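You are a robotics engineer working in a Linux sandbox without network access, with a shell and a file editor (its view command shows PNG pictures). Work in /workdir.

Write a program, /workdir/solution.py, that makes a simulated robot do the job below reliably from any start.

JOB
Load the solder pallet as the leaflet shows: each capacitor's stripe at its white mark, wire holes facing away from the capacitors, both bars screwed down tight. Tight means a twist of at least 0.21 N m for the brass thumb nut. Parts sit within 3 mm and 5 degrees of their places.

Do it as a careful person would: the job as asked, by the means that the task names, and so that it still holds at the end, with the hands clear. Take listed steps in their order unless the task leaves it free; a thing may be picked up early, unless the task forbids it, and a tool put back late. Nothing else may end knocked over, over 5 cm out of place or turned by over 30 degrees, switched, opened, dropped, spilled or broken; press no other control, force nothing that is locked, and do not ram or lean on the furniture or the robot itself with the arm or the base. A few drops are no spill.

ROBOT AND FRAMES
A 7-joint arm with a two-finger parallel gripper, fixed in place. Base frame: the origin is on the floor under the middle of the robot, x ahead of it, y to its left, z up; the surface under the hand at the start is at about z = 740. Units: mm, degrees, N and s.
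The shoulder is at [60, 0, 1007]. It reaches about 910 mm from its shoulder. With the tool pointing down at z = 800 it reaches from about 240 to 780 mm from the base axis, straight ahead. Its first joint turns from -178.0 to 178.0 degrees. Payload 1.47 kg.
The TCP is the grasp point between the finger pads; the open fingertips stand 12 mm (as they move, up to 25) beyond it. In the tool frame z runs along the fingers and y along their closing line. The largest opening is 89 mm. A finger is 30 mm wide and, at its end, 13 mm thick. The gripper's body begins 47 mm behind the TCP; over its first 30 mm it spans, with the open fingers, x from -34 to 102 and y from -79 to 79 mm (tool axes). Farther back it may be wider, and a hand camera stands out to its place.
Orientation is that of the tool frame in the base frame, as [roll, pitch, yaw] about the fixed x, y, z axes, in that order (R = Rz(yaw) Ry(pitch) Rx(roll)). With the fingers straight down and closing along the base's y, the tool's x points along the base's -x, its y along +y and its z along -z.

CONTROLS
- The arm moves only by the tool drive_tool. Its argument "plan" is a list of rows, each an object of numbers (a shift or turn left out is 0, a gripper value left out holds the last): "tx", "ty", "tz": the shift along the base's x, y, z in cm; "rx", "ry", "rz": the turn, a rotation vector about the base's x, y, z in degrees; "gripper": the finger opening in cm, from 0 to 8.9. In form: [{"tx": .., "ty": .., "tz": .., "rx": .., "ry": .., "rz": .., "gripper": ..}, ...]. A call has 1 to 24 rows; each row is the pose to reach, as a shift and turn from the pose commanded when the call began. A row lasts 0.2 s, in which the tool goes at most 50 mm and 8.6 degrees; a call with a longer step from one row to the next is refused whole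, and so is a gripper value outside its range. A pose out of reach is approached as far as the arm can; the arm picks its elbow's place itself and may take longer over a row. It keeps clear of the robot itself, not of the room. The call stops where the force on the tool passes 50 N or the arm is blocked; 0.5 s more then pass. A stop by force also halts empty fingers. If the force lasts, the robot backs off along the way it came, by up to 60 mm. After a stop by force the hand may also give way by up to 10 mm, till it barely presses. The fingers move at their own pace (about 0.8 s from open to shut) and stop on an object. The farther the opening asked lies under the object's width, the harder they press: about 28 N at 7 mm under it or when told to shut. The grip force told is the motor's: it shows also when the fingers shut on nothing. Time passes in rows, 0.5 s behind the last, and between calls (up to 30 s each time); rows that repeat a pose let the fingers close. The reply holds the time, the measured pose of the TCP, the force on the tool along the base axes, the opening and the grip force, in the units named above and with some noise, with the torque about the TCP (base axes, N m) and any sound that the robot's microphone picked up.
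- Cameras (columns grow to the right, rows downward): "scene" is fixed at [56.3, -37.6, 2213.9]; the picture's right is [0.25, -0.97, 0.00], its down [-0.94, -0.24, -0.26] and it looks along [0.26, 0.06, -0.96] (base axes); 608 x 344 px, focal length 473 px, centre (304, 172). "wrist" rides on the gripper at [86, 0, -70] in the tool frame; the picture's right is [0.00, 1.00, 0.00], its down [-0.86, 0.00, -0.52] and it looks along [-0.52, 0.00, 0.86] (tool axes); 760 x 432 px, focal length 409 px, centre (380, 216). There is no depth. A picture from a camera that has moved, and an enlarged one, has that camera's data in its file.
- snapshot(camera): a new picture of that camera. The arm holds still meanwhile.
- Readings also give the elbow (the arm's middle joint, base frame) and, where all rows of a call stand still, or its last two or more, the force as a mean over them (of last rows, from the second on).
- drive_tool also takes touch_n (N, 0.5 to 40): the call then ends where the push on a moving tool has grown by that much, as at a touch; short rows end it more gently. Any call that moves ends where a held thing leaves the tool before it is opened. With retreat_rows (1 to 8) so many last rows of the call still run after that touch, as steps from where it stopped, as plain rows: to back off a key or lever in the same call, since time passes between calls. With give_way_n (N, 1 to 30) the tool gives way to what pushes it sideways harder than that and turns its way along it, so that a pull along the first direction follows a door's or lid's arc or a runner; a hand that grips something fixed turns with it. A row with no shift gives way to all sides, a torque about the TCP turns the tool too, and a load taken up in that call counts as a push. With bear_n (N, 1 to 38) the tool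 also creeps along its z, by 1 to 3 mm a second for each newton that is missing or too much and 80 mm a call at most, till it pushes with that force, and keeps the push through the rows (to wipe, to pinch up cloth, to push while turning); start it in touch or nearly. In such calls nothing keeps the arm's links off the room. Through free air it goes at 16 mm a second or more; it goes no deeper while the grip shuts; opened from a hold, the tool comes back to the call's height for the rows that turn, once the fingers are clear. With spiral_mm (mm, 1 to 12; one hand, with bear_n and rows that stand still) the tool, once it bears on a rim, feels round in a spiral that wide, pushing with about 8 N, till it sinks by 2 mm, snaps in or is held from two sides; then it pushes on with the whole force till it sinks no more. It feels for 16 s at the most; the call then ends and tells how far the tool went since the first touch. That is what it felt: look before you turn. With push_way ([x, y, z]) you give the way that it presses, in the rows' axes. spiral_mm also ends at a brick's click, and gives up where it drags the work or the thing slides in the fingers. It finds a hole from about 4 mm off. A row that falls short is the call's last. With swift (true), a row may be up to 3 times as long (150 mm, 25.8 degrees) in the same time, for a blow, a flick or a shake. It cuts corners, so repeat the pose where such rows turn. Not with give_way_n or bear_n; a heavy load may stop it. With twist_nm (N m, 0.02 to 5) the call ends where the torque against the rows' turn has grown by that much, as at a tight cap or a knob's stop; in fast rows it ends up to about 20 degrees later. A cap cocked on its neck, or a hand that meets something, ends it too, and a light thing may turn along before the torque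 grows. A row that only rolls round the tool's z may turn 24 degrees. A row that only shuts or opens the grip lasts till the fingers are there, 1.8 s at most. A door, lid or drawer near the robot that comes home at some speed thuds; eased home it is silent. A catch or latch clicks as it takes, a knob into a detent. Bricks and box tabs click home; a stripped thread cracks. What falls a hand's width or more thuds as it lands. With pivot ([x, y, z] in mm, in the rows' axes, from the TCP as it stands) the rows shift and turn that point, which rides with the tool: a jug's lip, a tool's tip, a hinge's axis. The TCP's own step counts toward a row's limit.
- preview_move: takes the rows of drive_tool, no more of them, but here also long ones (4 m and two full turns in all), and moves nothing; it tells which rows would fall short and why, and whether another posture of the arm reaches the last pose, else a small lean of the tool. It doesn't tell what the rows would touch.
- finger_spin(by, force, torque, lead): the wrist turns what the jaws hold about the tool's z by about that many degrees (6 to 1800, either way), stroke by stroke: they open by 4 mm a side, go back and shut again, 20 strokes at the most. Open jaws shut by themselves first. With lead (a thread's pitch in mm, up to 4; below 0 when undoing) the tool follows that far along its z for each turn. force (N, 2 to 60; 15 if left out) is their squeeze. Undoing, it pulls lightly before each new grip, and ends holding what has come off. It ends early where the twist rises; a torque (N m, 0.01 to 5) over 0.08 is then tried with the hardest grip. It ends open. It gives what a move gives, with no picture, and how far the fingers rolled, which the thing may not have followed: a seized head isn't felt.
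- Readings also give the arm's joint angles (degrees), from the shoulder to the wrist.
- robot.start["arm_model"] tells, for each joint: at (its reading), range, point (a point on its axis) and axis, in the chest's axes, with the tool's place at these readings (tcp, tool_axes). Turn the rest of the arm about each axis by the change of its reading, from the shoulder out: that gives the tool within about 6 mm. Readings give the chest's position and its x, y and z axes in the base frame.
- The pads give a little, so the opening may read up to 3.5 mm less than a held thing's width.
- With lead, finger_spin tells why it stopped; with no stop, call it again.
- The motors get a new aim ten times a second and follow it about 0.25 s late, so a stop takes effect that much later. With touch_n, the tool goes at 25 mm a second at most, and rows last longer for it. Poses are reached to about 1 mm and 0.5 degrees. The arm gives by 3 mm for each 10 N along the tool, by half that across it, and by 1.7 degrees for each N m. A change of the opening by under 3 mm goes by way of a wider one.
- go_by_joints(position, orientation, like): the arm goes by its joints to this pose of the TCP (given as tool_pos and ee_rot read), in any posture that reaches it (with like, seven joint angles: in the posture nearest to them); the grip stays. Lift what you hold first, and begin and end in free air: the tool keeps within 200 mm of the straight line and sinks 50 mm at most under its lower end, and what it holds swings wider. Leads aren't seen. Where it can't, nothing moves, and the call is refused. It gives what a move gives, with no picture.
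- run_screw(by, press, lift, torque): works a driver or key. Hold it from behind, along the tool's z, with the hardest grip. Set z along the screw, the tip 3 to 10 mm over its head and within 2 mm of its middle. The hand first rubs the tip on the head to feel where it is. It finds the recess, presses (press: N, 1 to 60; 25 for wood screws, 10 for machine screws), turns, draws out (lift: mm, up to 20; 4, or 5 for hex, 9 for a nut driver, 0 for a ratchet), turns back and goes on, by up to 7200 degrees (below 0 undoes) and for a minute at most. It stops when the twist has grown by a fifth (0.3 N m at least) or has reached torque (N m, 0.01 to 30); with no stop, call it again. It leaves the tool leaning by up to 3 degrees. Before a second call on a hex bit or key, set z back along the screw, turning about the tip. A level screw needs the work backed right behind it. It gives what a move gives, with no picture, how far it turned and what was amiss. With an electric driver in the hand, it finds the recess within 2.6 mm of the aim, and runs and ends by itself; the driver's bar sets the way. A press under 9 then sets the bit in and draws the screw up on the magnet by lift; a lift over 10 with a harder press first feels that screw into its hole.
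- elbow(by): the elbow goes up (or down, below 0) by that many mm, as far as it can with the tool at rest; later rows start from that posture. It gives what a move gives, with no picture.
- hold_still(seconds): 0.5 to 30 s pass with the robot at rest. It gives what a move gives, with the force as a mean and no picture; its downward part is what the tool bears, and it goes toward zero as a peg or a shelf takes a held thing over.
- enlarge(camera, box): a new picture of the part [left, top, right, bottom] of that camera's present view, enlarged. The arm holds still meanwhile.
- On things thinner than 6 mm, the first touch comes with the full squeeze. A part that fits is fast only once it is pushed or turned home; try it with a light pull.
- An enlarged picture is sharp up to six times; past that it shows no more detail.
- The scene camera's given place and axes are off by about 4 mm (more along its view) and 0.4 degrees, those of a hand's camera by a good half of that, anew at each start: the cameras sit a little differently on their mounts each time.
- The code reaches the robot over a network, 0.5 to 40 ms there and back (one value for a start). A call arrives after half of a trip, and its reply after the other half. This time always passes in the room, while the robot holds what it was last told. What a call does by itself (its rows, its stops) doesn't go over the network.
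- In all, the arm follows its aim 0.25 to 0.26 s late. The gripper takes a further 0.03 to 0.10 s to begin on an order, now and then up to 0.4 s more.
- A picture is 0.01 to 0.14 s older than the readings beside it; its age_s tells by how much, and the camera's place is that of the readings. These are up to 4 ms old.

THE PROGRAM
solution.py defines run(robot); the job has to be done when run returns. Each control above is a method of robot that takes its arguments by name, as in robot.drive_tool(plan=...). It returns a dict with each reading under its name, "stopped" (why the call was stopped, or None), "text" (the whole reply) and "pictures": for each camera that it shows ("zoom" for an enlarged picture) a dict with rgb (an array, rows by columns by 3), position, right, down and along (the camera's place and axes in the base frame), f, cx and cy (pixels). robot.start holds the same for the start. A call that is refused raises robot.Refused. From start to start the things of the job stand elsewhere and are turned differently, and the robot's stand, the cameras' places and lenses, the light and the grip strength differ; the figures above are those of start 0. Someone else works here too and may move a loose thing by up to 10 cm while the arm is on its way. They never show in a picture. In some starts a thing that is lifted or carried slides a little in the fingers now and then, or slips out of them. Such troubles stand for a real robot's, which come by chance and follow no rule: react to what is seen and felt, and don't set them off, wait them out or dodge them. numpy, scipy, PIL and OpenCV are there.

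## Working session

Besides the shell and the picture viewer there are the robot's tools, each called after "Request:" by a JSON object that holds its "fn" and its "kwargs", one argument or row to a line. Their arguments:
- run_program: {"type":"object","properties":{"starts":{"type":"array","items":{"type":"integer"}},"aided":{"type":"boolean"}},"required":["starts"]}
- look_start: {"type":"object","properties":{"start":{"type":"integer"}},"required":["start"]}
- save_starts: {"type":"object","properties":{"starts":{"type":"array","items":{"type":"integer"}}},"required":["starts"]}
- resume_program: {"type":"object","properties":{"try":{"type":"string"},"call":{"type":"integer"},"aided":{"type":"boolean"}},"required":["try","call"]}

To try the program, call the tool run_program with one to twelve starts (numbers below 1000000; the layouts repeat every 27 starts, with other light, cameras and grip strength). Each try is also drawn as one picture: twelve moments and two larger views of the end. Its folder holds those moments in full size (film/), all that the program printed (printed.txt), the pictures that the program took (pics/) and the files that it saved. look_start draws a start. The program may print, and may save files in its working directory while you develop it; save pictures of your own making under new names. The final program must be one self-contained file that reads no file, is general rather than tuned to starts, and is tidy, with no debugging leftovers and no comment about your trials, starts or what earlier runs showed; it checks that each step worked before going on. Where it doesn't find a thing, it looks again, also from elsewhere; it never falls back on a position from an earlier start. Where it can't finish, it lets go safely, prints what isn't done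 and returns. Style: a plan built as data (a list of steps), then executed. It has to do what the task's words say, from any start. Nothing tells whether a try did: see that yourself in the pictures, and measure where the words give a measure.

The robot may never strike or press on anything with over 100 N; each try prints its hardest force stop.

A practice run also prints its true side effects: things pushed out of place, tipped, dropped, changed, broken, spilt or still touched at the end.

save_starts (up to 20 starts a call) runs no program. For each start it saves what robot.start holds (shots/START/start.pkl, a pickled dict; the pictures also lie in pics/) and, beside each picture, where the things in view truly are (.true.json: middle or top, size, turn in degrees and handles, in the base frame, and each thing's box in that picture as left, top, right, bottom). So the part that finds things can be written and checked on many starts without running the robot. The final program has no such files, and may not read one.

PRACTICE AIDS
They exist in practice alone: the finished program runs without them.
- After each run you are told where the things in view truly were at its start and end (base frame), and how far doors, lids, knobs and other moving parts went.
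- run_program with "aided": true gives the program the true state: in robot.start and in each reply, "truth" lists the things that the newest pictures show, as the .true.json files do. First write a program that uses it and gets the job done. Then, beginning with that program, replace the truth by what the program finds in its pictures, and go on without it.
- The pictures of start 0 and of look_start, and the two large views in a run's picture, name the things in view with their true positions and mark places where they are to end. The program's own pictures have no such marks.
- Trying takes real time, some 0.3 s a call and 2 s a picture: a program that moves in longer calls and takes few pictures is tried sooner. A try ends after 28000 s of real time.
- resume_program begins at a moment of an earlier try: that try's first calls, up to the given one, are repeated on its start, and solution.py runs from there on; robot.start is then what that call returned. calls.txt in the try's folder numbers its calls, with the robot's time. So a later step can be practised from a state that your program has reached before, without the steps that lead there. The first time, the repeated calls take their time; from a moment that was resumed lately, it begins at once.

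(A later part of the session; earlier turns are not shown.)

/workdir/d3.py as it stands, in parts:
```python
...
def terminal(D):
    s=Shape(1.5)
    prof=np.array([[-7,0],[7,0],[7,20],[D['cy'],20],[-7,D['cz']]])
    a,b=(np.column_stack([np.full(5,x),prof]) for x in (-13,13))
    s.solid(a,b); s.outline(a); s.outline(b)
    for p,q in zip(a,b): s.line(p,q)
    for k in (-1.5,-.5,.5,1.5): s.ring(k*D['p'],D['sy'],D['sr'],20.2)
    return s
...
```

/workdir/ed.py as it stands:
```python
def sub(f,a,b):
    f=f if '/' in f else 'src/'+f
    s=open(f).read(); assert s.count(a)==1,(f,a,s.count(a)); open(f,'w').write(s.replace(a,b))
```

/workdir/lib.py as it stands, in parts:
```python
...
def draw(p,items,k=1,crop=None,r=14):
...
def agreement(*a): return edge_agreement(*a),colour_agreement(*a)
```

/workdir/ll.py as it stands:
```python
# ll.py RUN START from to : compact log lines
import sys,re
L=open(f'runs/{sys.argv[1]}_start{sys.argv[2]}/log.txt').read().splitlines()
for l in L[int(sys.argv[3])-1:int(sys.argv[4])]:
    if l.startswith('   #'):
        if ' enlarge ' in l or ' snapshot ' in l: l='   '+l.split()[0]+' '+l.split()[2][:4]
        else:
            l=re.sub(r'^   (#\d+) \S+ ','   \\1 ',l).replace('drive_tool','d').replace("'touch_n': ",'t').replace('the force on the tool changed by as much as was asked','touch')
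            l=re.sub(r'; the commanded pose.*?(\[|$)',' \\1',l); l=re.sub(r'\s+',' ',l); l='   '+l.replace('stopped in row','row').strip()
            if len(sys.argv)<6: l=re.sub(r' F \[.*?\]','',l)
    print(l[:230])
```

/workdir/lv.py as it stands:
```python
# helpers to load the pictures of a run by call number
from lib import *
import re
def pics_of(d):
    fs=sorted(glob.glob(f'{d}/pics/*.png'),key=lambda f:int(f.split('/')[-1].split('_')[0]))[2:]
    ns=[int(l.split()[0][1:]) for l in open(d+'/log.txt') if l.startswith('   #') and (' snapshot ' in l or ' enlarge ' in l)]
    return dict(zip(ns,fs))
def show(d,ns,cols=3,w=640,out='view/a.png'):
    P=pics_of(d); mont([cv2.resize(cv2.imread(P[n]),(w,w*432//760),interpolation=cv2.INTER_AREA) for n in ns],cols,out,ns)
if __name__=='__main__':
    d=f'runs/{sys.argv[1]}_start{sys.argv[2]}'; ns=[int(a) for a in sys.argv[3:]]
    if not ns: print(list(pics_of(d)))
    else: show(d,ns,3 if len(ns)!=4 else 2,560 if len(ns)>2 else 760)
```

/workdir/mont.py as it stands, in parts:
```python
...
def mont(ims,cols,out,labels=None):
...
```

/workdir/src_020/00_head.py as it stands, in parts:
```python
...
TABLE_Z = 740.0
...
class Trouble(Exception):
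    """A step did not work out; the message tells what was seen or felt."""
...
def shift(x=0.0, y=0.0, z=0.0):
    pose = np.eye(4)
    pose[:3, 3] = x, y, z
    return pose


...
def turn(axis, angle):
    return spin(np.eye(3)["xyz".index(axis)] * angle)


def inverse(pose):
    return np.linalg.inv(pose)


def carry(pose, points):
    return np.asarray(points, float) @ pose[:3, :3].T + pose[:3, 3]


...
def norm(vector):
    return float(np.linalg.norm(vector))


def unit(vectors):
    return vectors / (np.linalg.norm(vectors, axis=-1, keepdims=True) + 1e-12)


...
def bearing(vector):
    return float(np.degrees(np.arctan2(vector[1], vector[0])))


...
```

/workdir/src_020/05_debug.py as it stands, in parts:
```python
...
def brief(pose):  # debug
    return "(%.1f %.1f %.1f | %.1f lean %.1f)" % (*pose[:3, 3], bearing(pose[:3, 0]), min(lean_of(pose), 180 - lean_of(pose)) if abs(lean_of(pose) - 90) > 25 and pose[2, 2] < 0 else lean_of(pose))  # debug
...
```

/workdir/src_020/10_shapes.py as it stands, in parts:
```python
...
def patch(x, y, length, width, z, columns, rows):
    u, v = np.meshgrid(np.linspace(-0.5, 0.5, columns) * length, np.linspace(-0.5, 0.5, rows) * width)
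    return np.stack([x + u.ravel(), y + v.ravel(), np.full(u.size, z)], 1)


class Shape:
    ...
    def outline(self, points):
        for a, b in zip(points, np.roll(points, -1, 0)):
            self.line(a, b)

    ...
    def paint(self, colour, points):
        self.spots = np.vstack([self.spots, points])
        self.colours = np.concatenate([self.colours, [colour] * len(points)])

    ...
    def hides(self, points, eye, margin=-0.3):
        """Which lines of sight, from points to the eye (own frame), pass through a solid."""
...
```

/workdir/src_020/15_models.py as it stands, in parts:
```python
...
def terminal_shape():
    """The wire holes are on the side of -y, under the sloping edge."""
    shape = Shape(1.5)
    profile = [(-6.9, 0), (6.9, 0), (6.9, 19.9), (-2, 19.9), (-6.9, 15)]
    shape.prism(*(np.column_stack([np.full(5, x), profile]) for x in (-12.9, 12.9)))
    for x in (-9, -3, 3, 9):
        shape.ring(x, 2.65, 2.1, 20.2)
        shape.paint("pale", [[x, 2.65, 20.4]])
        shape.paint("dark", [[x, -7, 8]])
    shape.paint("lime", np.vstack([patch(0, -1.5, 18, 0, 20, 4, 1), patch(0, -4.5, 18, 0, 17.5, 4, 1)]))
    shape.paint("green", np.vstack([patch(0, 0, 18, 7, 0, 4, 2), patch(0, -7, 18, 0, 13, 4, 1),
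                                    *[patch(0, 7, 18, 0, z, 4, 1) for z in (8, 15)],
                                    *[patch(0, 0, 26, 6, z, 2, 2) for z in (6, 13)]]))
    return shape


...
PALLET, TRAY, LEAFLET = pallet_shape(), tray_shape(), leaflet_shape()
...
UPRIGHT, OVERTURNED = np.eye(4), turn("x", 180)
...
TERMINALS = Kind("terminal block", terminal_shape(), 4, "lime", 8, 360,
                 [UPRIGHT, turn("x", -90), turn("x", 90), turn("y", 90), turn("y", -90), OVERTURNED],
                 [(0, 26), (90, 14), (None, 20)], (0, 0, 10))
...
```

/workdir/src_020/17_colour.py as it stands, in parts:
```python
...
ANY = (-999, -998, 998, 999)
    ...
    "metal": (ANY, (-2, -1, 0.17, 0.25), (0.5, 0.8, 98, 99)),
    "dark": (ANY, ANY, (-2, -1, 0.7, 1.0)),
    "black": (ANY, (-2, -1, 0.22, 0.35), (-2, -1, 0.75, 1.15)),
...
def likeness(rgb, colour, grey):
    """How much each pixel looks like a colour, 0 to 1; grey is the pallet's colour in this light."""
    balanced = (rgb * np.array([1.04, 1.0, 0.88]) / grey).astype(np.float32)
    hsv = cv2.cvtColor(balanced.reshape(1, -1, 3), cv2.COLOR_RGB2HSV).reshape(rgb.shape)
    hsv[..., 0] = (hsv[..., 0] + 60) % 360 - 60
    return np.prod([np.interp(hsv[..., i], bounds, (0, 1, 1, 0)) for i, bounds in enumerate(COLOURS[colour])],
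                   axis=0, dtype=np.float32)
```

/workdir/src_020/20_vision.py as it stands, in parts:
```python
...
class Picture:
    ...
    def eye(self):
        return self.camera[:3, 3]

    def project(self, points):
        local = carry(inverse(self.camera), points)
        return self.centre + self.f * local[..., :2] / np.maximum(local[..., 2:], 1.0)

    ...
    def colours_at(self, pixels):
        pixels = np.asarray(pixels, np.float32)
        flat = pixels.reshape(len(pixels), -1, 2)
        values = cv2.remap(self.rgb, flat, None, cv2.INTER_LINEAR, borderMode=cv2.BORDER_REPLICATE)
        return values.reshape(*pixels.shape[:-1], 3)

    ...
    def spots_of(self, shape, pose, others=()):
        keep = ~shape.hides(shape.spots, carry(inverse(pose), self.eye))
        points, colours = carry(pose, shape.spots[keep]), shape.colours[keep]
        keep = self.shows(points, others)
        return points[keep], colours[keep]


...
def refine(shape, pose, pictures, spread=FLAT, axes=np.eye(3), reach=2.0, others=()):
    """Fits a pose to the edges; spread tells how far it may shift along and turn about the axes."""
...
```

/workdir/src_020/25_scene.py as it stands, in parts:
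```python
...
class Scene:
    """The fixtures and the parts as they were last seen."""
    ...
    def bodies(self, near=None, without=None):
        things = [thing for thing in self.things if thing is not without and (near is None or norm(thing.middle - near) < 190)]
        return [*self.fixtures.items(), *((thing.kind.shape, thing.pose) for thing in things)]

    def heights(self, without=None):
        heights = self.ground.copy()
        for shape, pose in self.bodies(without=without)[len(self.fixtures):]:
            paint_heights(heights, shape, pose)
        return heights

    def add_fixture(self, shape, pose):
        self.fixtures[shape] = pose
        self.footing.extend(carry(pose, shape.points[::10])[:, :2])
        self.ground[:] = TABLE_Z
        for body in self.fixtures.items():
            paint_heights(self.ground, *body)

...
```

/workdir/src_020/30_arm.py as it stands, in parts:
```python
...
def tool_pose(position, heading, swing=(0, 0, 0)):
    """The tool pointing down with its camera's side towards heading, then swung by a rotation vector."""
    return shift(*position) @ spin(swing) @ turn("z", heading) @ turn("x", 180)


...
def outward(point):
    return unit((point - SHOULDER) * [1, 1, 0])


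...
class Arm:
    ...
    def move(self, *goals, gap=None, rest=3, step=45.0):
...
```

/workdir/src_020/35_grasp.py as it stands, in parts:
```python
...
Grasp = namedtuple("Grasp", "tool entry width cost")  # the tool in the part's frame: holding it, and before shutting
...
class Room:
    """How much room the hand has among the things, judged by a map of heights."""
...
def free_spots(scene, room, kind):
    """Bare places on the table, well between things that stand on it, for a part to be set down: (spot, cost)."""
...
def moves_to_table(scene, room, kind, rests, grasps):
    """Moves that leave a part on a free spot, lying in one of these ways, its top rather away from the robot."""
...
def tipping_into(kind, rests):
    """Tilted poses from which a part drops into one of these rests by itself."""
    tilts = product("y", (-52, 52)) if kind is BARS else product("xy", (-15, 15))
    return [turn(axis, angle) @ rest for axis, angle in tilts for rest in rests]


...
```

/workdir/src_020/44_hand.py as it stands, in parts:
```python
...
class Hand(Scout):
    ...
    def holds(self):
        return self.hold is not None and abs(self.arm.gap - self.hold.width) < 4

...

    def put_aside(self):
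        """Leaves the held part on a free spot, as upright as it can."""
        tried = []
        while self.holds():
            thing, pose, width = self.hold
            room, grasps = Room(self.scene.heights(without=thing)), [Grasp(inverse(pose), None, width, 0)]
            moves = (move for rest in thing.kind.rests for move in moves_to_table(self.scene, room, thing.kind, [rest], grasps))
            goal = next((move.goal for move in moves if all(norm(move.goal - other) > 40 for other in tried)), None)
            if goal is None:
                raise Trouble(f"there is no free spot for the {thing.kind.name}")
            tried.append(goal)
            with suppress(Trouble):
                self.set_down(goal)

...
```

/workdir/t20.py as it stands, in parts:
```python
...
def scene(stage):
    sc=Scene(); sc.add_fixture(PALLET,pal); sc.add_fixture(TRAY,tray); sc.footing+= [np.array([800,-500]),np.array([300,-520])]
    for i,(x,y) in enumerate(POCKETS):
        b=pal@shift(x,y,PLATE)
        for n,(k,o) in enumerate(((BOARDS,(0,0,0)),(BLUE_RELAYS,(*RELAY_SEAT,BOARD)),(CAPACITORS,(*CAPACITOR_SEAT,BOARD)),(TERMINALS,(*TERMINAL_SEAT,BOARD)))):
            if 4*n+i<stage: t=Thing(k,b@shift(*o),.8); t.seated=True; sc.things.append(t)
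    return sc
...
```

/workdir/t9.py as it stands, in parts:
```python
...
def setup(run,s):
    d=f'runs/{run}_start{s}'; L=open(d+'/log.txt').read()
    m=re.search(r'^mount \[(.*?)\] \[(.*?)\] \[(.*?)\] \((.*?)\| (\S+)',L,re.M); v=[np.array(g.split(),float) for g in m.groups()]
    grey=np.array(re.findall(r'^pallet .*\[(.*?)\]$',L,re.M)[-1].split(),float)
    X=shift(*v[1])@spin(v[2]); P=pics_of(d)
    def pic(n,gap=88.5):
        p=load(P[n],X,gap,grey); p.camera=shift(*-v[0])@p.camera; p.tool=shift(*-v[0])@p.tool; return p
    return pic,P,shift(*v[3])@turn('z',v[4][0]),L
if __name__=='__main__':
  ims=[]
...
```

View /workdir/view/a.png

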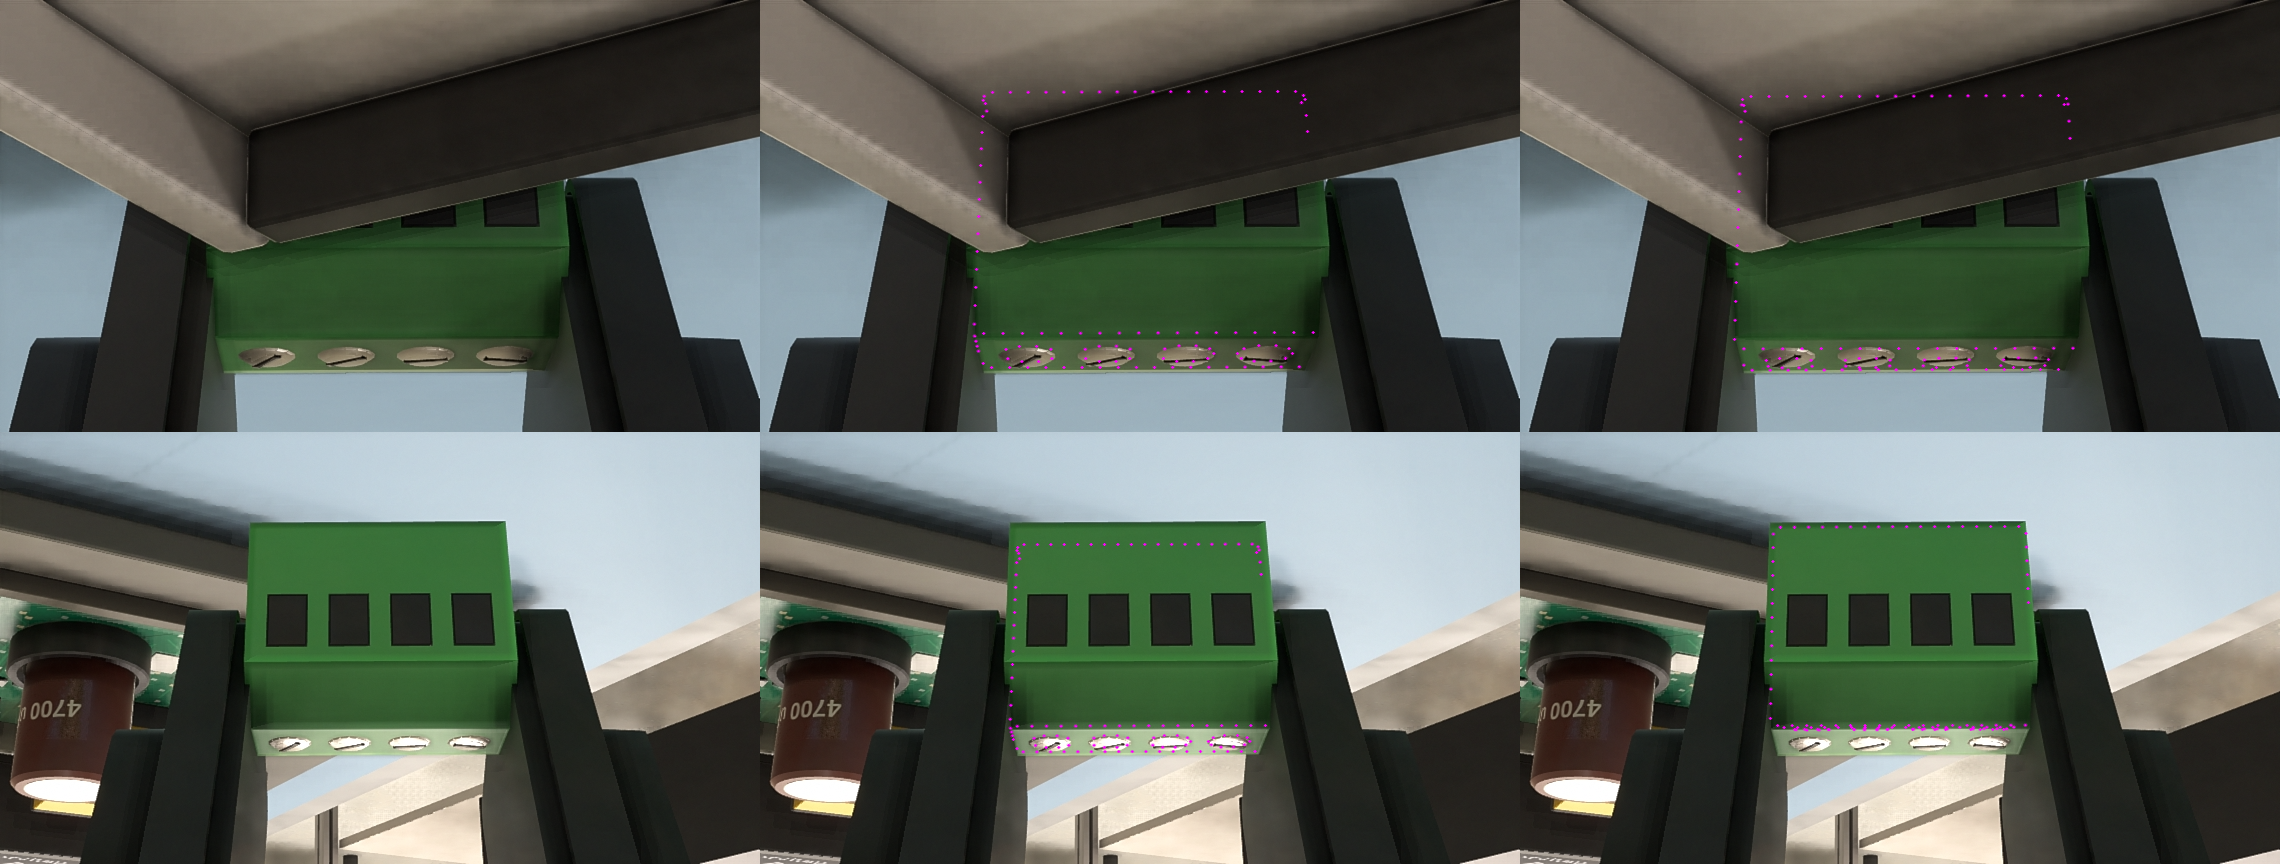

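```bash
cd /workdir && export OMP_NUM_THREADS=1 OPENBLAS_NUM_THREADS=1 && cat > t26.py <<'E'
from t9 import *
pic,P,pal,L=setup('020',90)
sc=Scene(); sc.add_fixture(PALLET,pal)
m=re.findall(r'fixture True \S+ \((.*?)\| (\S+)',L)[-1]; sc.add_fixture(TRAY,shift(*map(float,m[0].split()))@turn('z',float(m[1])))
p=pic(450,60); sh=TERMINALS.shape; ims=[draw(p,[],1)]
for T in (shift(716.7,445.8,740)@turn('z',150.1),shift(714,442,740)@turn('z',-30)):
    T=refine(sh,T,[p],others=sc.bodies()); print(brief(T),agreement(sh,T,[p],sc.bodies())); ims.append(draw(p,[(sh,T)],1))
mont(ims,3,'view/a.png')
print(re.findall(r'.*blob terminal.*',L))
E
python t26.py
```

```text
(716.7 445.9 740.0 | 150.1 lean 0.0) (0.8562514499847255, 0.668978214263916)
(714.2 441.5 740.0 | -30.1 lean 0.0) (0.9099907175047001, 0.5882353186607361)
['  blob terminal block [401. 443.] 0.83 (398.7 444.3 740.0 | 66.1 lean 0.0)', '  blob terminal block [782. 273.] 0.72 (786.8 274.4 740.0 | 130.1 lean 0.0)', '  blob terminal block [712. 441.] 0.74 (714.2 441.4 740.0 | -29.3 lean 0.0)', '  blob terminal block [608. 237.] 0.63 (605.2 236.5 752.0 | -133.0 lean 0.0)']
```

View /workdir/view/a.png

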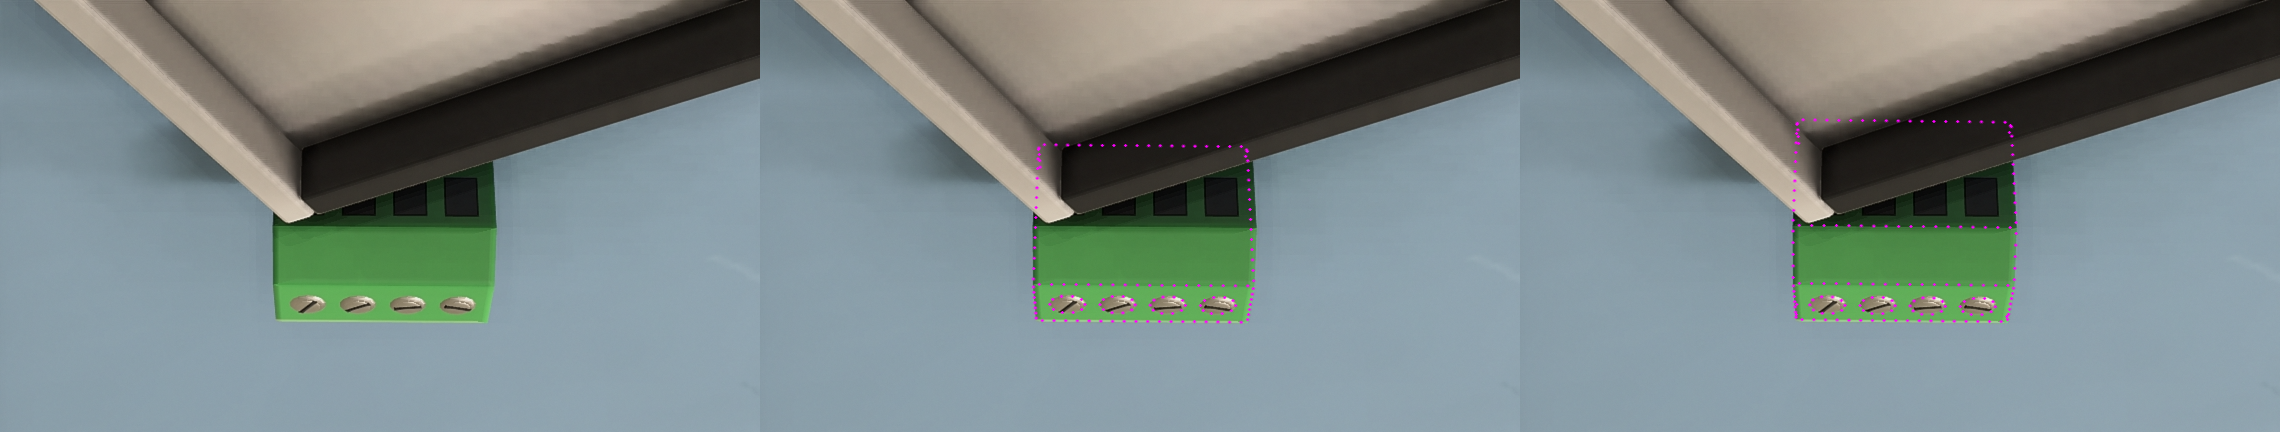

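```bash
cd /workdir && export OMP_NUM_THREADS=1 OPENBLAS_NUM_THREADS=1 && cat > t27.py <<'E'
from t9 import *
def cases(run,starts,name):
    for s in starts:
        pic,P,pal,L=setup(run,s); n=0
        for l in L.splitlines():
            if l.startswith('   #'): n=int(l.split()[0][1:]); gap=float(l.split('gap ')[1].split()[0])
            m=re.match(r'  examine '+name+r' (\S+) \((.*?)\| (\S+) lean (\S+)\)',l)
            if m and float(m[4])<1 and float(m[1])>.4 and n in P:
                yield s,n,pic(n,gap),shift(*map(float,m[2].split()))@turn('z',float(m[3]))
if __name__=='__main__':
    sh=TERMINALS.shape; tot=np.zeros(len(sh.spots)); cnt=tot.copy(); faces=[]; vals={i:[] for i in range(len(tot))}
    for s,n,p,T in cases('020',(81,86,89,91,92,93,94,95,97,99,102),'terminal block'):
        T=refine(sh,T,[p],reach=.6); eye=carry(inverse(T),p.eye); keep=~sh.hides(sh.spots,eye)
        for i in np.flatnonzero(keep):
            c=p.colours_at(p.project(carry(T,sh.spots[i:i+1]))); tot[i]+=likeness(c,sh.colours[i],p.grey)[0]; cnt[i]+=1
            vals[i].append(cv2.cvtColor((c*np.array([1.04,1,.88])/p.grey).astype(np.float32)[None],cv2.COLOR_RGB2HSV)[0,0])
        if eye[1]<-70 and T[2,3]<741 and len(faces)<8:
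            u,v=np.meshgrid(np.arange(-15,15,.1),np.arange(17,-2,-.1)); faces.append(p.colours_at(p.project(carry(T,np.stack([u,0*u-6.9,v],-1))))[:,:,::-1].astype(np.uint8).copy())
    for i in range(len(tot)):
        if cnt[i]: print(sh.spots[i].round(1),sh.colours[i],int(cnt[i]),round(tot[i]/cnt[i],2),np.percentile(vals[i],(10,50,90),axis=0).T.round(2).tolist() if tot[i]/cnt[i]<.8 else '')
    for f in faces:
        for z in (0,5,10,15): cv2.putText(f,'-%d'%z,(0,int((17-z)*10)+3),0,.35,(255,0,255))
    mont(faces,4,'view/a.png')
E
python t27.py | sed 's/\([0-9]\.[0-9][0-9]\)[0-9]*/\1/g'
```

```text
[-9.   2.6 20.4] pale 146 0.1 [[38.68, 43.71, 52.33], [0.06, 0.11, 0.18], [0.47, 0.64, 1.04]]
[-9. -7.  8.] dark 123 0.02 [[116.74, 120.68, 126.43], [0.43, 0.47, 0.5], [1.32, 1.83, 2.18]]
[-3.   2.6 20.4] pale 146 0.08 [[38.53, 44.37, 50.78], [0.08, 0.11, 0.18], [0.47, 0.64, 1.0]]
[-3. -7.  8.] dark 123 0.02 [[116.6, 120.54, 124.93], [0.42, 0.46, 0.49], [1.35, 1.84, 2.24]]
[ 3.   2.6 20.4] pale 146 0.05 [[39.09, 44.57, 50.75], [0.08, 0.12, 0.18], [0.49, 0.65, 0.97]]
[ 3. -7.  8.] dark 123 0.01 [[116.64, 120.51, 125.57], [0.4, 0.46, 0.49], [1.33, 1.82, 2.2]]
[ 9.   2.6 20.4] pale 146 0.04 [[38.81, 43.72, 49.32], [0.08, 0.13, 0.19], [0.49, 0.64, 0.92]]
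[ 9. -7.  8.] dark 123 0.01 [[115.16, 120.68, 127.81], [0.39, 0.48, 0.51], [1.22, 1.65, 2.02]]
[-9.  -1.5 20. ] lime 146 1.0 
[-3.  -1.5 20. ] lime 146 1.0 
[ 3.  -1.5 20. ] lime 146 1.0 
[ 9.  -1.5 20. ] lime 146 1.0 
[-9.  -4.5 17.5] lime 146 1.0 
[-3.  -4.5 17.5] lime 146 1.0 
[ 3.  -4.5 17.5] lime 146 1.0 
[ 9.  -4.5 17.5] lime 146 1.0 
[-9. -7. 13.] green 137 0.98 
[-3. -7. 13.] green 137 0.99 
[ 3. -7. 13.] green 137 0.98 
[ 9. -7. 13.] green 137 0.89 
[-9.  7.  8.] green 50 1.0 
[-3.  7.  8.] green 24 1.0 
[3. 7. 8.] green 24 1.0 
[9. 7. 8.] green 71 1.0 
[-9.  7. 15.] green 140 1.0 
[-3.  7. 15.] green 140 1.0 
[ 3.  7. 15.] green 140 1.0 
[ 9.  7. 15.] green 140 1.0 
[-13.  -3.   6.] green 55 1.0 
[13. -3.  6.] green 79 0.99 
[-13.   3.   6.] green 55 1.0 
[13.  3.  6.] green 78 1.0 
[-13.  -3.  13.] green 59 1.0 
[13. -3. 13.] green 81 1.0 
[-13.   3.  13.] green 56 1.0 
[13.  3. 13.] green 78 1.0 
```

View /workdir/view/a.png

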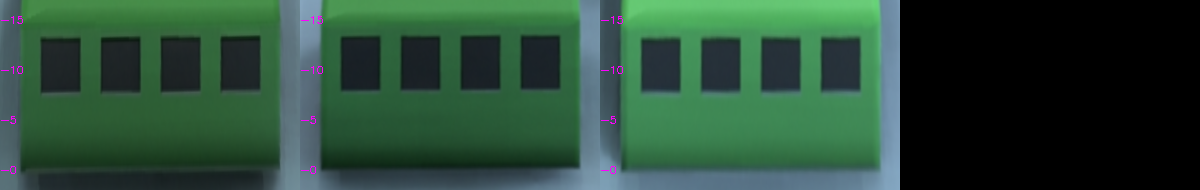

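```bash
cd /workdir && export OMP_NUM_THREADS=1 OPENBLAS_NUM_THREADS=1 && python - <<'E'
from ed import sub
sub('15_models.py','''        shape.paint("pale", [[x, 2.65, 20.4]])
        shape.paint("dark", [[x, -7, 8]])
''','''        shape.paint("plain", [[x, 2.65, 20.4]])
        shape.paint("dark", [[x, -6.9, 9.7], [x, -6.9, 11.5]])
''')
sub('15_models.py','''patch(0, -7, 18, 0, 13, 4, 1),
                                    *[patch(0, 7, 18, 0, z, 4, 1) for z in (8, 15)],''','''patch(0, -6.9, 18, 0, 5.5, 4, 1),
                                    *[patch(0, 6.9, 18, 0, z, 4, 1) for z in (7, 11, 15)],''')
sub('17_colour.py','''    "dark": (ANY''','''    "plain": (ANY, (-2, -1, 0.22, 0.33), ANY),
    "dark": (ANY''')
sub('20_vision.py','''        keep = ~shape.hides(shape.spots, carry(inverse(pose), self.eye))
''','''        """The coloured spots of a thing that are seen, and not just grazed (base frame), and their colours."""
        eye = carry(inverse(pose), self.eye)
        keep = ~shape.hides(shape.spots + 2 * unit(eye - shape.spots), eye, 0.5)
''')
sub('44_hand.py','''    def put_aside(self):
        """Leaves the held part on a free spot, as upright as it can."""
        tried = []
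        while self.holds():
            thing, pose, width = self.hold
            room, grasps = Room(self.scene.heights(without=thing)), [Grasp(inverse(pose), None, width, 0)]
            moves = (move for rest in thing.kind.rests for move in moves_to_table(self.scene, room, thing.kind, [rest], grasps))
            goal = next((move.goal for move in moves if all(norm(move.goal - other) > 40 for other in tried)), None)
            if goal is None:
                raise Trouble(f"there is no free spot for the {thing.kind.name}")
''','''    def resting_places(self):
        """Poses on the table for the held part: as upright as can be, else just as it hangs in the hand."""
        thing, pose, width = self.hold
        kind, room = thing.kind, Room(self.scene.heights(without=thing))
        for rests in ([UPRIGHT], tipping_into(kind, [UPRIGHT]), kind.rests[1:]):
            yield from (move.goal for move in moves_to_table(self.scene, room, kind, rests, [Grasp(inverse(pose), None, width, 0)]))
        for spot, _ in free_spots(self.scene, room, kind):
            tool = tool_pose(spot, bearing(outward(spot)))
            yield shift(z=TABLE_Z - carry(tool, self.outline(None))[:, 2].min()) @ tool @ pose

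    def put_aside(self):
        """Leaves the held part on a free spot."""
        tried = []
        while self.holds():
            goal = next((goal for goal in self.resting_places() if all(norm(goal - other) > 40 for other in tried)), None)
            if goal is None:
                raise Trouble(f"there is no free spot for the {self.hold.thing.kind.name}")
''')
E
python t26.py | head -n 2; cat t17.py; n=932; python ll.py 020 91 905 1030 | grep -v "^   #" | cut -c1-200
```

```text
(716.7 445.9 740.0 | 150.1 lean 0.0) (0.8562514499847255, 0.8791373372077942)
(714.2 441.5 740.0 | -30.1 lean 0.0) (0.9099907175047001, 0.8664460182189941)
# offline survey on the overview pictures of a run
from t9 import *
log=lambda *a:None
import lib; lib.log=log
for s in sys.argv[2:]:
    s=int(s); pic,P,pal,L=setup(sys.argv[1],s); ns=list(P)
    first=[i for i,n in enumerate(ns) if n>int(re.findall(r'#(\d+)',L[:L.index('STEP find the parts')])[-1])][0]
    ps=[pic(n) for n in ns[first:first+6]]
    sc=Scene(); sc.add_fixture(PALLET,pal); t=time.time(); o=''
    for shape in (TRAY,LEAFLET):
        score,pose=sc.find_fixture(shape,ps,range(-102,-77,6)); o+=' %.2f %s e%.2f'%(score,brief(inverse(pal)@pose),edge_agreement(shape,pose,ps))
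        if score>.35: sc.add_fixture(shape,pose)
    sc.update(ps)
    print(s,o,'%.0fs'%(time.time()-t))
    print('   ',[(k.name[:7],[round(t.score,2) for t in sc.of_kind(k)]) for k in KINDS])
    print('    tray follow',[round(edge_agreement(TRAY,refine(TRAY,sc.fixtures[TRAY],[p],others=sc.bodies()[3:]),[p],sc.bodies()[3:]),2) for p in ps])
    for t in truth(s):
        d=min(norm(np.array(t['centre'])-th.middle) for th in sc.things)
        if d>4 and max(t['size'])<250: print('    miss',t['name'],t['centre'],t['tilt'],round(d,1))
  study terminal block 0.56 (346.9 12.9 752.6 | -90.7 lean 0.0) free 0.61 (346.8 12.9 753.0 | -90.3 lean 0.7)
  sits the near right board [0.17 0.07 0.  ] [-0.    0.   -0.54]
STEP check the parts on the boards cpu 191.04
  move 2.62 50 (483.3 227.8 789.5 | 90.4 lean 0.0) -> (483.2 227.3 789.5 | 90.0 lean 0.0)
  examine blue relay 0.90 (483.3 227.3 752.6 | -90.4 lean 0.0) free 0.00 (483.4 227.2 752.9 | -90.4 lean 0.9)
  sits the far left board [ 0.13 -0.01  0.  ] [-0.    0.   -0.46]
  move 2.31 50 (483.8 90.5 789.5 | 89.3 lean 0.0) -> (483.3 89.5 789.5 | 89.9 lean 0.0)
  examine blue relay 0.66 (483.8 87.8 752.6 | -90.8 lean 0.0) free 0.09 (484.1 88.9 752.5 | -90.1 lean 4.1)
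  study blue relay 0.43 (484.7 89.9 751.0 | 90.0 lean 0.0) free 0.60 (483.4 73.9 769.0 | -53.7 lean 90.3)
  sits the far right board [  0.13 -15.66  16.39] [-90.26   0.7   -0.79]
  move 11.27 50 (484.0 109.3 786.8 | -91.2 lean 50.3) -> (485.5 -241.0 775.4 | 30.0 lean 40.0)
  hold 0.29 0.76 4.15 [ 1.75 -0.    1.26] [-0.  8.  0.] was [-0.77 -0.   -0.64  9.43 -0.    1.    0.   -0.13  0.64  0.01 -0.77 39.6 ]
  SLID
TROUBLE the blue relay has turned too far in the fingers
  hold 0.92 0.94 0.11 [-0.05  0.07  0.06] [ 0.    0.08 -0.  ] was [-0.67 -0.   -0.74 11.18 -0.    1.    0.   -0.13  0.74  0.01 -0.67 40.86]
  follow True 0.88 [ 0.29 -0.41] -0.00
  move 8.23 50 (480.6 -244.1 773.4 | 30.0 lean 40.0) -> (454.8 -258.8 768.7 | 30.0 lean 50.0)
  examine blue relay 0.66 (457.7 -257.2 755.8 | 34.2 lean 90.0) free 0.01 (457.9 -257.1 755.7 | 38.2 lean 89.3)
  study blue relay 0.74 (458.3 -257.0 755.8 | 7.2 lean 90.0) free 0.78 (458.5 -256.9 756.1 | 174.4 lean 89.7)
  sits the far right board [ -25.06 -346.53    3.2 ] [-81.07  46.27 -46.07]
  move 8.20 50 (485.9 -240.6 766.3 | -149.3 lean 60.0) -> (479.1 -244.8 772.1 | 30.0 lean 30.0)
  hold 0.30 0.75 8.53 [ 2.77 -0.06  3.91] [ 0.   16.07 -0.  ] was [-0.87 -0.   -0.5   6.06  0.    1.   -0.    0.09  0.5  -0.   -0.87 31.91]
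  SLID
TROUBLE the blue relay has turned too far in the fingers
  hold 0.84 0.83 0.30 [-0.52 -0.1   0.46] [ 0.   -0.07 -0.  ] was [-0.7  -0.   -0.72  8.83  0.    1.   -0.    0.03  0.72 -0.   -0.7  35.82]
  follow True 0.88 [ 0.39 -0.47] 0.00
  gone blue relay (458.1 -257.2 755.8 | 30.0 lean 90.0)
  blob blue relay [ 478. -246.] 0.55 (476.8 -246.8 740.0 | 28.9 lean 0.0)
  move 1.96 50 (476.8 -246.8 776.9 | 28.9 lean 0.0) -> (483.3 89.5 789.5 | -90.1 lean 0.0)
  examine blue relay 0.67 (476.1 -247.1 740.0 | 29.1 lean 0.0) free 0.03 (475.3 -247.8 740.4 | 29.4 lean 4.2)
  sits the far right board [  -7.23 -336.57  -12.6 ] [ -0.     0.   -60.72]
  move 1.80 50 (476.1 -247.1 776.9 | 29.1 lean 0.0) -> (483.3 89.5 789.5 | -90.1 lean 0.0)
  in hand 0.48 [-1.02  0.11 -0.12] [ 0.    0.   -0.16]
  hold 0.33 0.62 3.07 [0.53 0.01 3.26] [ 0.    1.25 -0.  ] was [ 1.    0.    0.   -1.23  0.   -1.    0.    0.11  0.   -0.   -1.   36.58]
  SLID
  carrier 0.88 [-0.07 -0.42] 0.02
```

```bash
cd /workdir && python ll.py 020 91 300 365 | grep -v "^   #[0-9]* d " | cut -c1-170; python ll.py 020 91 912 1030 | grep  "^   #[0-9]* \(enla\|snap\)" | tr '\n' ' '
```

```text
   #187 elbow 0 {'by': 300} (291.8 554.6 837.9 | 81.4 lean 0.4) gap 60.40 q [ 55 34 15 93 -10 54 -8]
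   #194 enla
  in hand 0.88 [0.2  0.05 0.03] [0.   0.   0.36]
TROUBLE the arm was stopped in row 22: the held thing left the tool; the commanded pose is now the measured one
  seek blue relay 2 [383.28 327.83 860.9 ]
   #198 snap
   #200 snap
  follow True 0.83 [0.17 0.8 ] -0.08
  follow False 0.80 [-1.05  0.12] -0.01
  blob blue relay [331. 339.] 0.55 (335.3 339.6 752.0 | 18.4 lean 0.0)
  blob thumb nut [312. 126.] 0.32 (326.3 130.9 764.7 | -92.7 lean 90.0)
  blob thumb nut [313. 201.] 0.28 (301.7 201.5 764.7 | 86.7 lean 90.0)
  move 2.28 50 (335.3 339.6 788.9 | 18.4 lean 0.0) -> (483.8 88.8 789.5 | -90.2 lean 0.0)
   #201 elbow 0 {'by': 300} (392.1 291.6 966.6 | 105.6 lean 31.2) gap 88.80 q [ 42 -10 -13 134 35 54 -97]
   #203 enla
  examine blue relay 0.56 (334.7 339.3 752.0 | 17.5 lean 0.0) free -0.00 (335.3 339.2 751.3 | 18.1 lean 3.4)
  sits the far right board [-149.1  250.5   -0.6] [ -0.     0.   -72.32]
  move 1.81 50 (334.7 339.3 788.9 | 17.5 lean 0.0) -> (483.8 88.8 789.5 | -90.2 lean 0.0)
   #210 enla
  in hand 0.41 [-1.51  0.27  0.06] [0.   0.   0.35]
   #214 enla
  hold 0.42 0.50 0.36 [ 0.5  -0.14 -0.49] [-0.   -0.03  0.  ] was [ 1.   -0.01 -0.   -0.88 -0.01 -1.    0.01  0.16 -0.   -0.01 -1.   36.25]
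   #215 snap
  carrier 0.90 [-0.14  0.53] 0.06
  insert 0 height 0.25 [-0.13  0.54] [ 0.17  0.08 -0.31]
   #224 enla
  examine blue relay 0.59 (483.8 90.5 752.6 | -90.7 lean 0.0) free 0.04 (483.8 89.3 754.0 | -90.5 lean 0.9)
  sits the far right board [0.17 1.13 0.  ] [-0.   -0.   -0.58]
STEP put a black relay on the near left board cpu 92.58
  move 7.43 32 (418.2 558.6 776.9 | -66.8 lean 0.0) -> (470.0 -250.0 776.9 | -90.0 lean 0.0)
   #226 enla
  examine black relay 0.42 (418.2 559.1 740.0 | 23.1 lean 0.0) free 0.00 (418.3 559.2 739.9 | 23.0 lean 0.3)
   #229 enla
   #230 elbow 0 {'by': 300} (405.4 553.3 848.1 | -152.8 lean 0.1) gap 88.80 q [ 44 44 20 75 -16 63 -141]
   #614 enla    #616 enla    #618 enla    #620 enla    #632 enla    #635 enla    #643 snap    #645 snap    #650 enla    #653 enla    #655 enla    #669 enla    #672 enla    #679 snap    #681 snap    #684 enla    #692 enla    #695 enla    #696 snap 
```

```bash
cd /workdir && export OMP_NUM_THREADS=1 OPENBLAS_NUM_THREADS=1 && cat lv.py | head -n 20; python lv.py 020 91 194 203 210 214 224 616 618 620 632 650 684 695
```

```text
# helpers to load the pictures of a run by call number
from lib import *
import re
def pics_of(d):
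    fs=sorted(glob.glob(f'{d}/pics/*.png'),key=lambda f:int(f.split('/')[-1].split('_')[0]))[2:]
    ns=[int(l.split()[0][1:]) for l in open(d+'/log.txt') if l.startswith('   #') and (' snapshot ' in l or ' enlarge ' in l)]
    return dict(zip(ns,fs))
def show(d,ns,cols=3,w=640,out='view/a.png'):
    P=pics_of(d); mont([cv2.resize(cv2.imread(P[n]),(w,w*432//760),interpolation=cv2.INTER_AREA) for n in ns],cols,out,ns)
if __name__=='__main__':
    d=f'runs/{sys.argv[1]}_start{sys.argv[2]}'; ns=[int(a) for a in sys.argv[3:]]
    if not ns: print(list(pics_of(d)))
    else: show(d,ns,3 if len(ns)!=4 else 2,560 if len(ns)>2 else 760)
```

View /workdir/view/a.png

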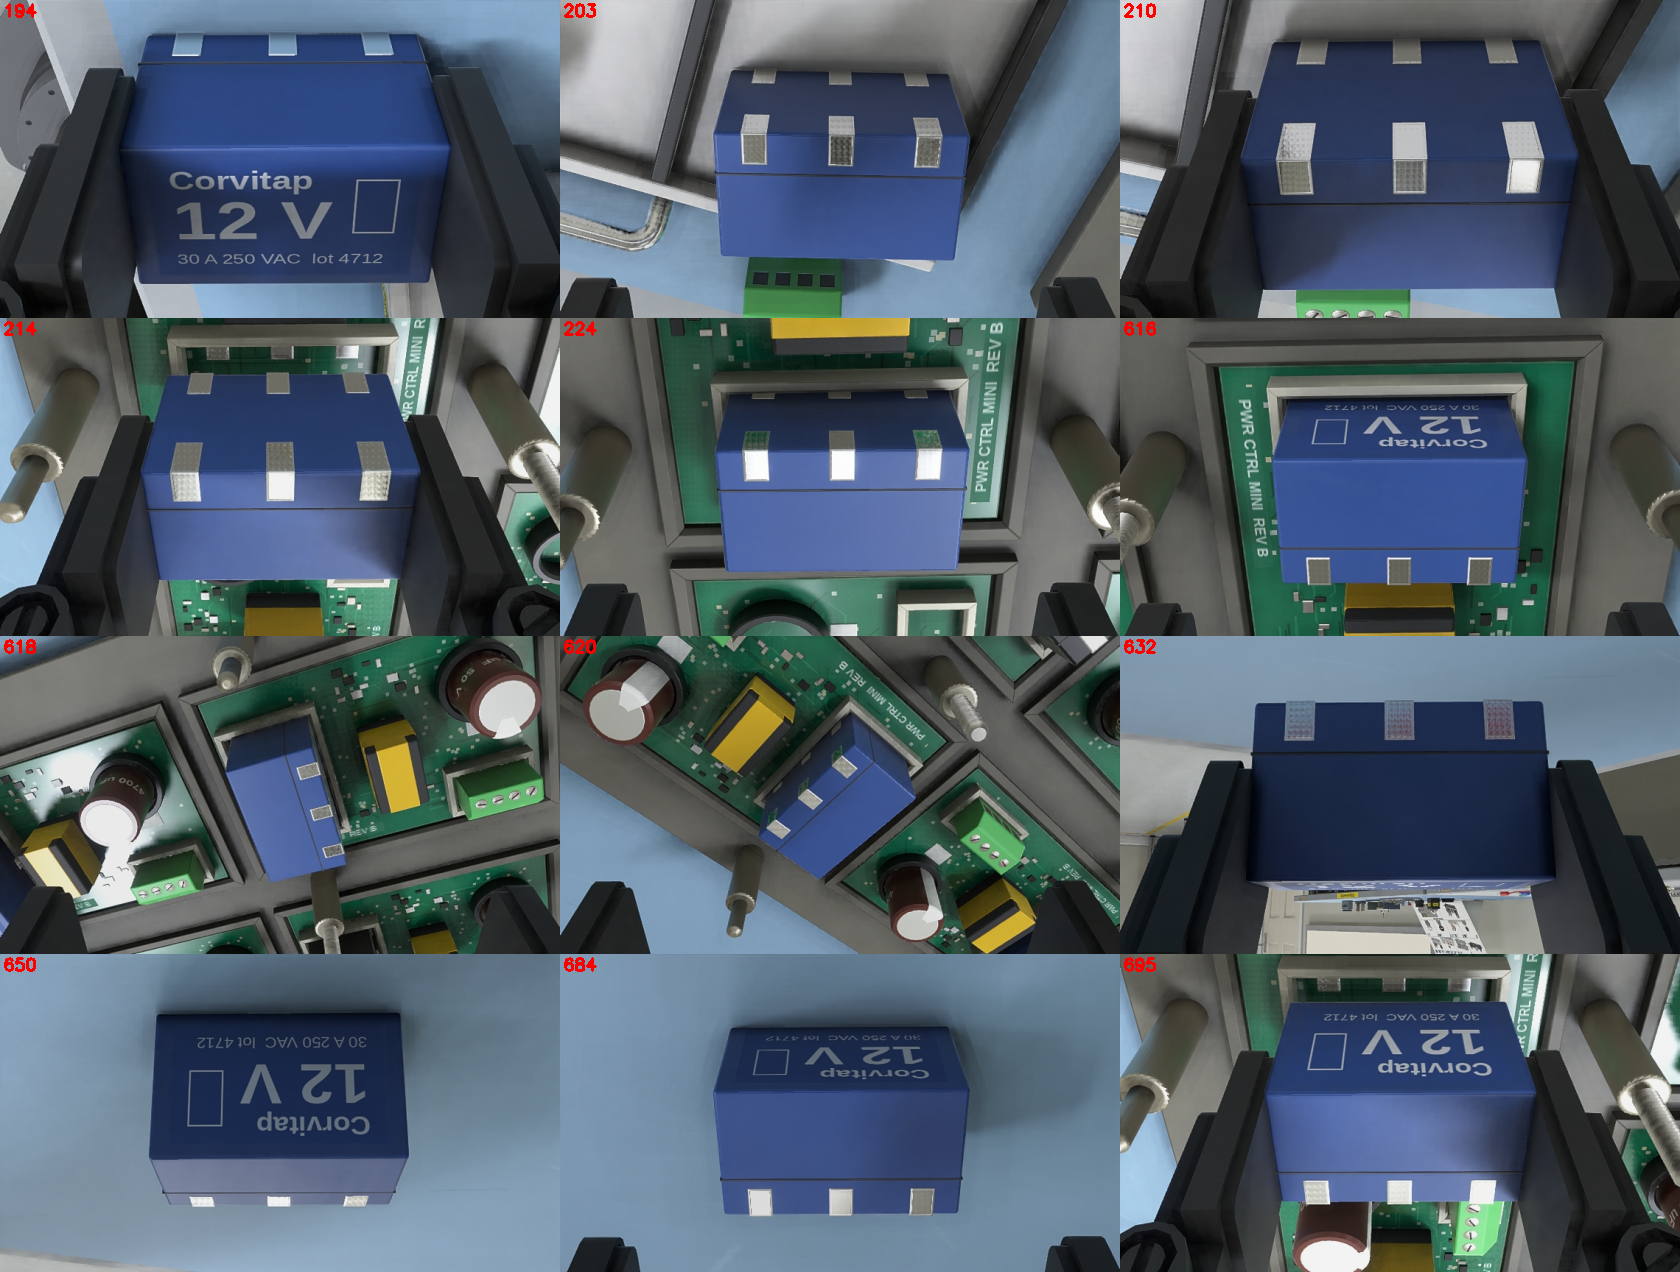

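```bash
cd /workdir && export OMP_NUM_THREADS=1 OPENBLAS_NUM_THREADS=1; ls runs/020_start91 runs/020_start91/film; python ll.py 020 91 1030 1180 | grep -v "^   #[0-9]* \(d\|prev\)" | grep -v "^  move\|follow" | cut -c1-140 | head -n 70
```

```text
runs/020_start91:
calls.txt
film
film.png
log.txt
pics
printed.txt
solution.py

runs/020_start91/film:
00_0s.png
01_85s.png
02_120s.png
03_209s.png
04_326s.png
05_519s.png
06_718s.png
07_994s.png
08_1237s.png
09_1522s.png
10_1828s.png
11_2208s.png
  insert 0 height 0.66 [0.25 0.22] [-0.37 -0.02 -0.01]
   #709 enla
  examine blue relay 0.64 (483.5 90.9 752.6 | -90.0 lean 0.0) free -0.05 (483.6 89.9 754.8 | -89.5 lean 1.1)
  sits the far right board [0.28 1.78 0.  ] [-0.    0.    0.14]
   #711 enla
  examine black relay 0.65 (370.7 226.9 752.6 | -89.6 lean 0.0) free 0.01 (370.9 226.7 752.5 | -89.8 lean 0.6)
  sits the near left board [-1.16 -0.97 -0.  ] [-0.    0.    0.43]
   #713 enla
  examine black relay 0.52 (372.0 91.0 752.6 | -90.5 lean 0.0) free -0.02 (372.3 90.9 752.4 | -90.7 lean 0.8)
  sits the near right board [ 0.05  1.32 -0.  ] [-0.   -0.   -0.38]
   #715 enla
  examine capacitor 0.75 (501.0 150.5 752.6 | -90.9 lean 0.0) free -0.00 (501.2 150.5 752.7 | -90.9 lean 0.3)
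  stripe 0.75 (501.0 150.5 752.6 | -92.9 lean 0.0)
  sits the far left board [-0.18  0.27  0.  ] [-0.   -0.   -2.93]
   #717 enla
  examine capacitor 0.75 (502.0 12.2 752.6 | -93.1 lean 0.0) free -0.07 (501.9 10.6 753.8 | -93.1 lean 1.7)
  stripe 0.77 (502.0 12.2 752.6 | -93.1 lean 0.0)
  sits the far right board [0.87 0.13 0.  ] [-0.  0. -3.]
   #719 enla
  examine capacitor 0.67 (388.6 149.9 753.1 | -93.2 lean 0.2) free -0.04 (388.5 149.1 753.7 | -93.2 lean 1.0)
  stripe 0.80 (388.6 149.9 753.1 | -92.7 lean 0.2)
  sits the near left board [-1.24 -0.96  0.5 ] [-0.14 -0.15 -2.64]
   #721 enla
  examine capacitor 0.70 (390.2 12.7 752.6 | -88.6 lean 0.0) free 0.05 (390.3 11.9 753.5 | -88.6 lean 0.6)
  stripe 0.76 (390.2 12.7 752.6 | -90.6 lean 0.0)
  sits the near right board [ 0.46 -0.02  0.  ] [-0.   -0.   -0.43]
   #723 enla
  examine terminal block 0.64 (457.8 150.5 752.6 | -90.1 lean 0.0) free 0.01 (457.2 150.1 753.3 | -89.8 lean 1.8)
  sits the far left board [-0.41  0.25  0.  ] [ 0.    0.   -0.14]
   #725 enla
  examine terminal block 0.77 (458.7 11.7 752.6 | -90.2 lean 0.0) free -0.12 (458.1 11.2 753.4 | -89.8 lean 1.6)
  sits the far right board [ 0.6  -0.41  0.  ] [-0.    0.   -0.07]
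   #727 enla
  examine terminal block 0.64 (345.3 149.0 752.6 | -89.7 lean 0.0) free 0.02 (344.6 149.2 752.7 | -89.9 lean 2.4)
  sits the near left board [-1.46 -1.87  0.  ] [0.   0.   0.38]
   #732 enla
  in hand 0.74 [-0.3   0.07 -0.03] [0.   0.   0.28]
   #735 enla
  hold 0.75 0.76 0.15 [-0.22  0.    0.03] [-0.   -0.18  0.  ] was [ 1.   -0.   -0.   10.18 -0.   -1.   -0.    0.17 -0.    0.   -1.   33.67]
   #741 elbow 0 {'by': 300} (460.1 -251.0 832.1 | 0.0 lean 0.1) gap 22.10 q [ -2 14 -31 126 10 42 -40]
   #743 enla
  examine terminal block 0.61 (471.1 -251.6 740.0 | -0.1 lean 0.0) free 0.01 (470.9 -251.6 740.0 | -0.0 lean 0.7)
  sits the near left board [ 124.28 -402.49  -12.6 ] [-0.   -0.   89.96]
   #744 elbow 0 {'by': 300} (466.2 -251.6 834.0 | 0.0 lean 0.1) gap 60.40 q [ -2 14 -31 125 11 43 -40]
   #749 enla
  in hand 0.72 [0.21 0.12 0.12] [-0.    0.    0.16]
TROUBLE the arm was stopped in row 10: the held thing left the tool; the commanded pose is now the measured one
  seek terminal block 4 [ 455.43 -204.26  828.7 ]
   #753 snap
   #755 snap
  blob terminal block [ 464. -241.] 0.79 (463.2 -241.2 740.0 | 0.6 lean 0.0)
   #758 go_by_joints 0 {'position': [417.85444183088265, -219.86404540512635, 1020.0], 'like': [-31.56636538556031, -11.146137423634201, -0.
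   #760 enla
  examine terminal block 0.61 (463.3 -241.4 740.0 | 1.0 lean 0.0) free 0.00 (462.9 -241.3 739.6 | 1.1 lean 0.9)
  sits the near left board [ 116.54 -392.28  -12.6 ] [-0.   -0.   91.06]
   #765 enla
  in hand 0.73 [-0.03  0.13 -0.17] [ 0.   -0.    0.04]
   #768 enla
  hold 0.73 0.71 0.10 [-0.04 -0.02  0.17] [-0.   0.1  0. ] was [ 1.   -0.    0.    3.4  -0.   -1.   -0.    0.11  0.    0.   -1.   33.73]
   #769 snap
  carrier 0.85 [-1.04 -1.05] 0.03
  insert 0 height 5.47 [0.54 0.08] [0.05 0.11 0.01]
   #775 enla
  hold 0.73 0.74 0.09 [-0.04 -0.01  0.17] [ 0.    0.09 -0.  ] was [ 1.   -0.    0.    3.4  -0.   -1.   -0.    0.11  0.    0.   -1.   33.73]
   #776 snap
  carrier 0.87 [-0.05  0.06] 0.06
  insert 1 height 0.18 [-0.08 -0.14] [-0.25 -0.19 -0.05]
   #787 enla
  examine terminal block 0.63 (346.1 149.8 752.6 | -90.0 lean 0.0) free 0.01 (345.4 149.9 752.9 | -90.0 lean 2.1)
  sits the near left board [ 0.31 -0.03  0.  ] [ 0.    0.   -0.06]
```

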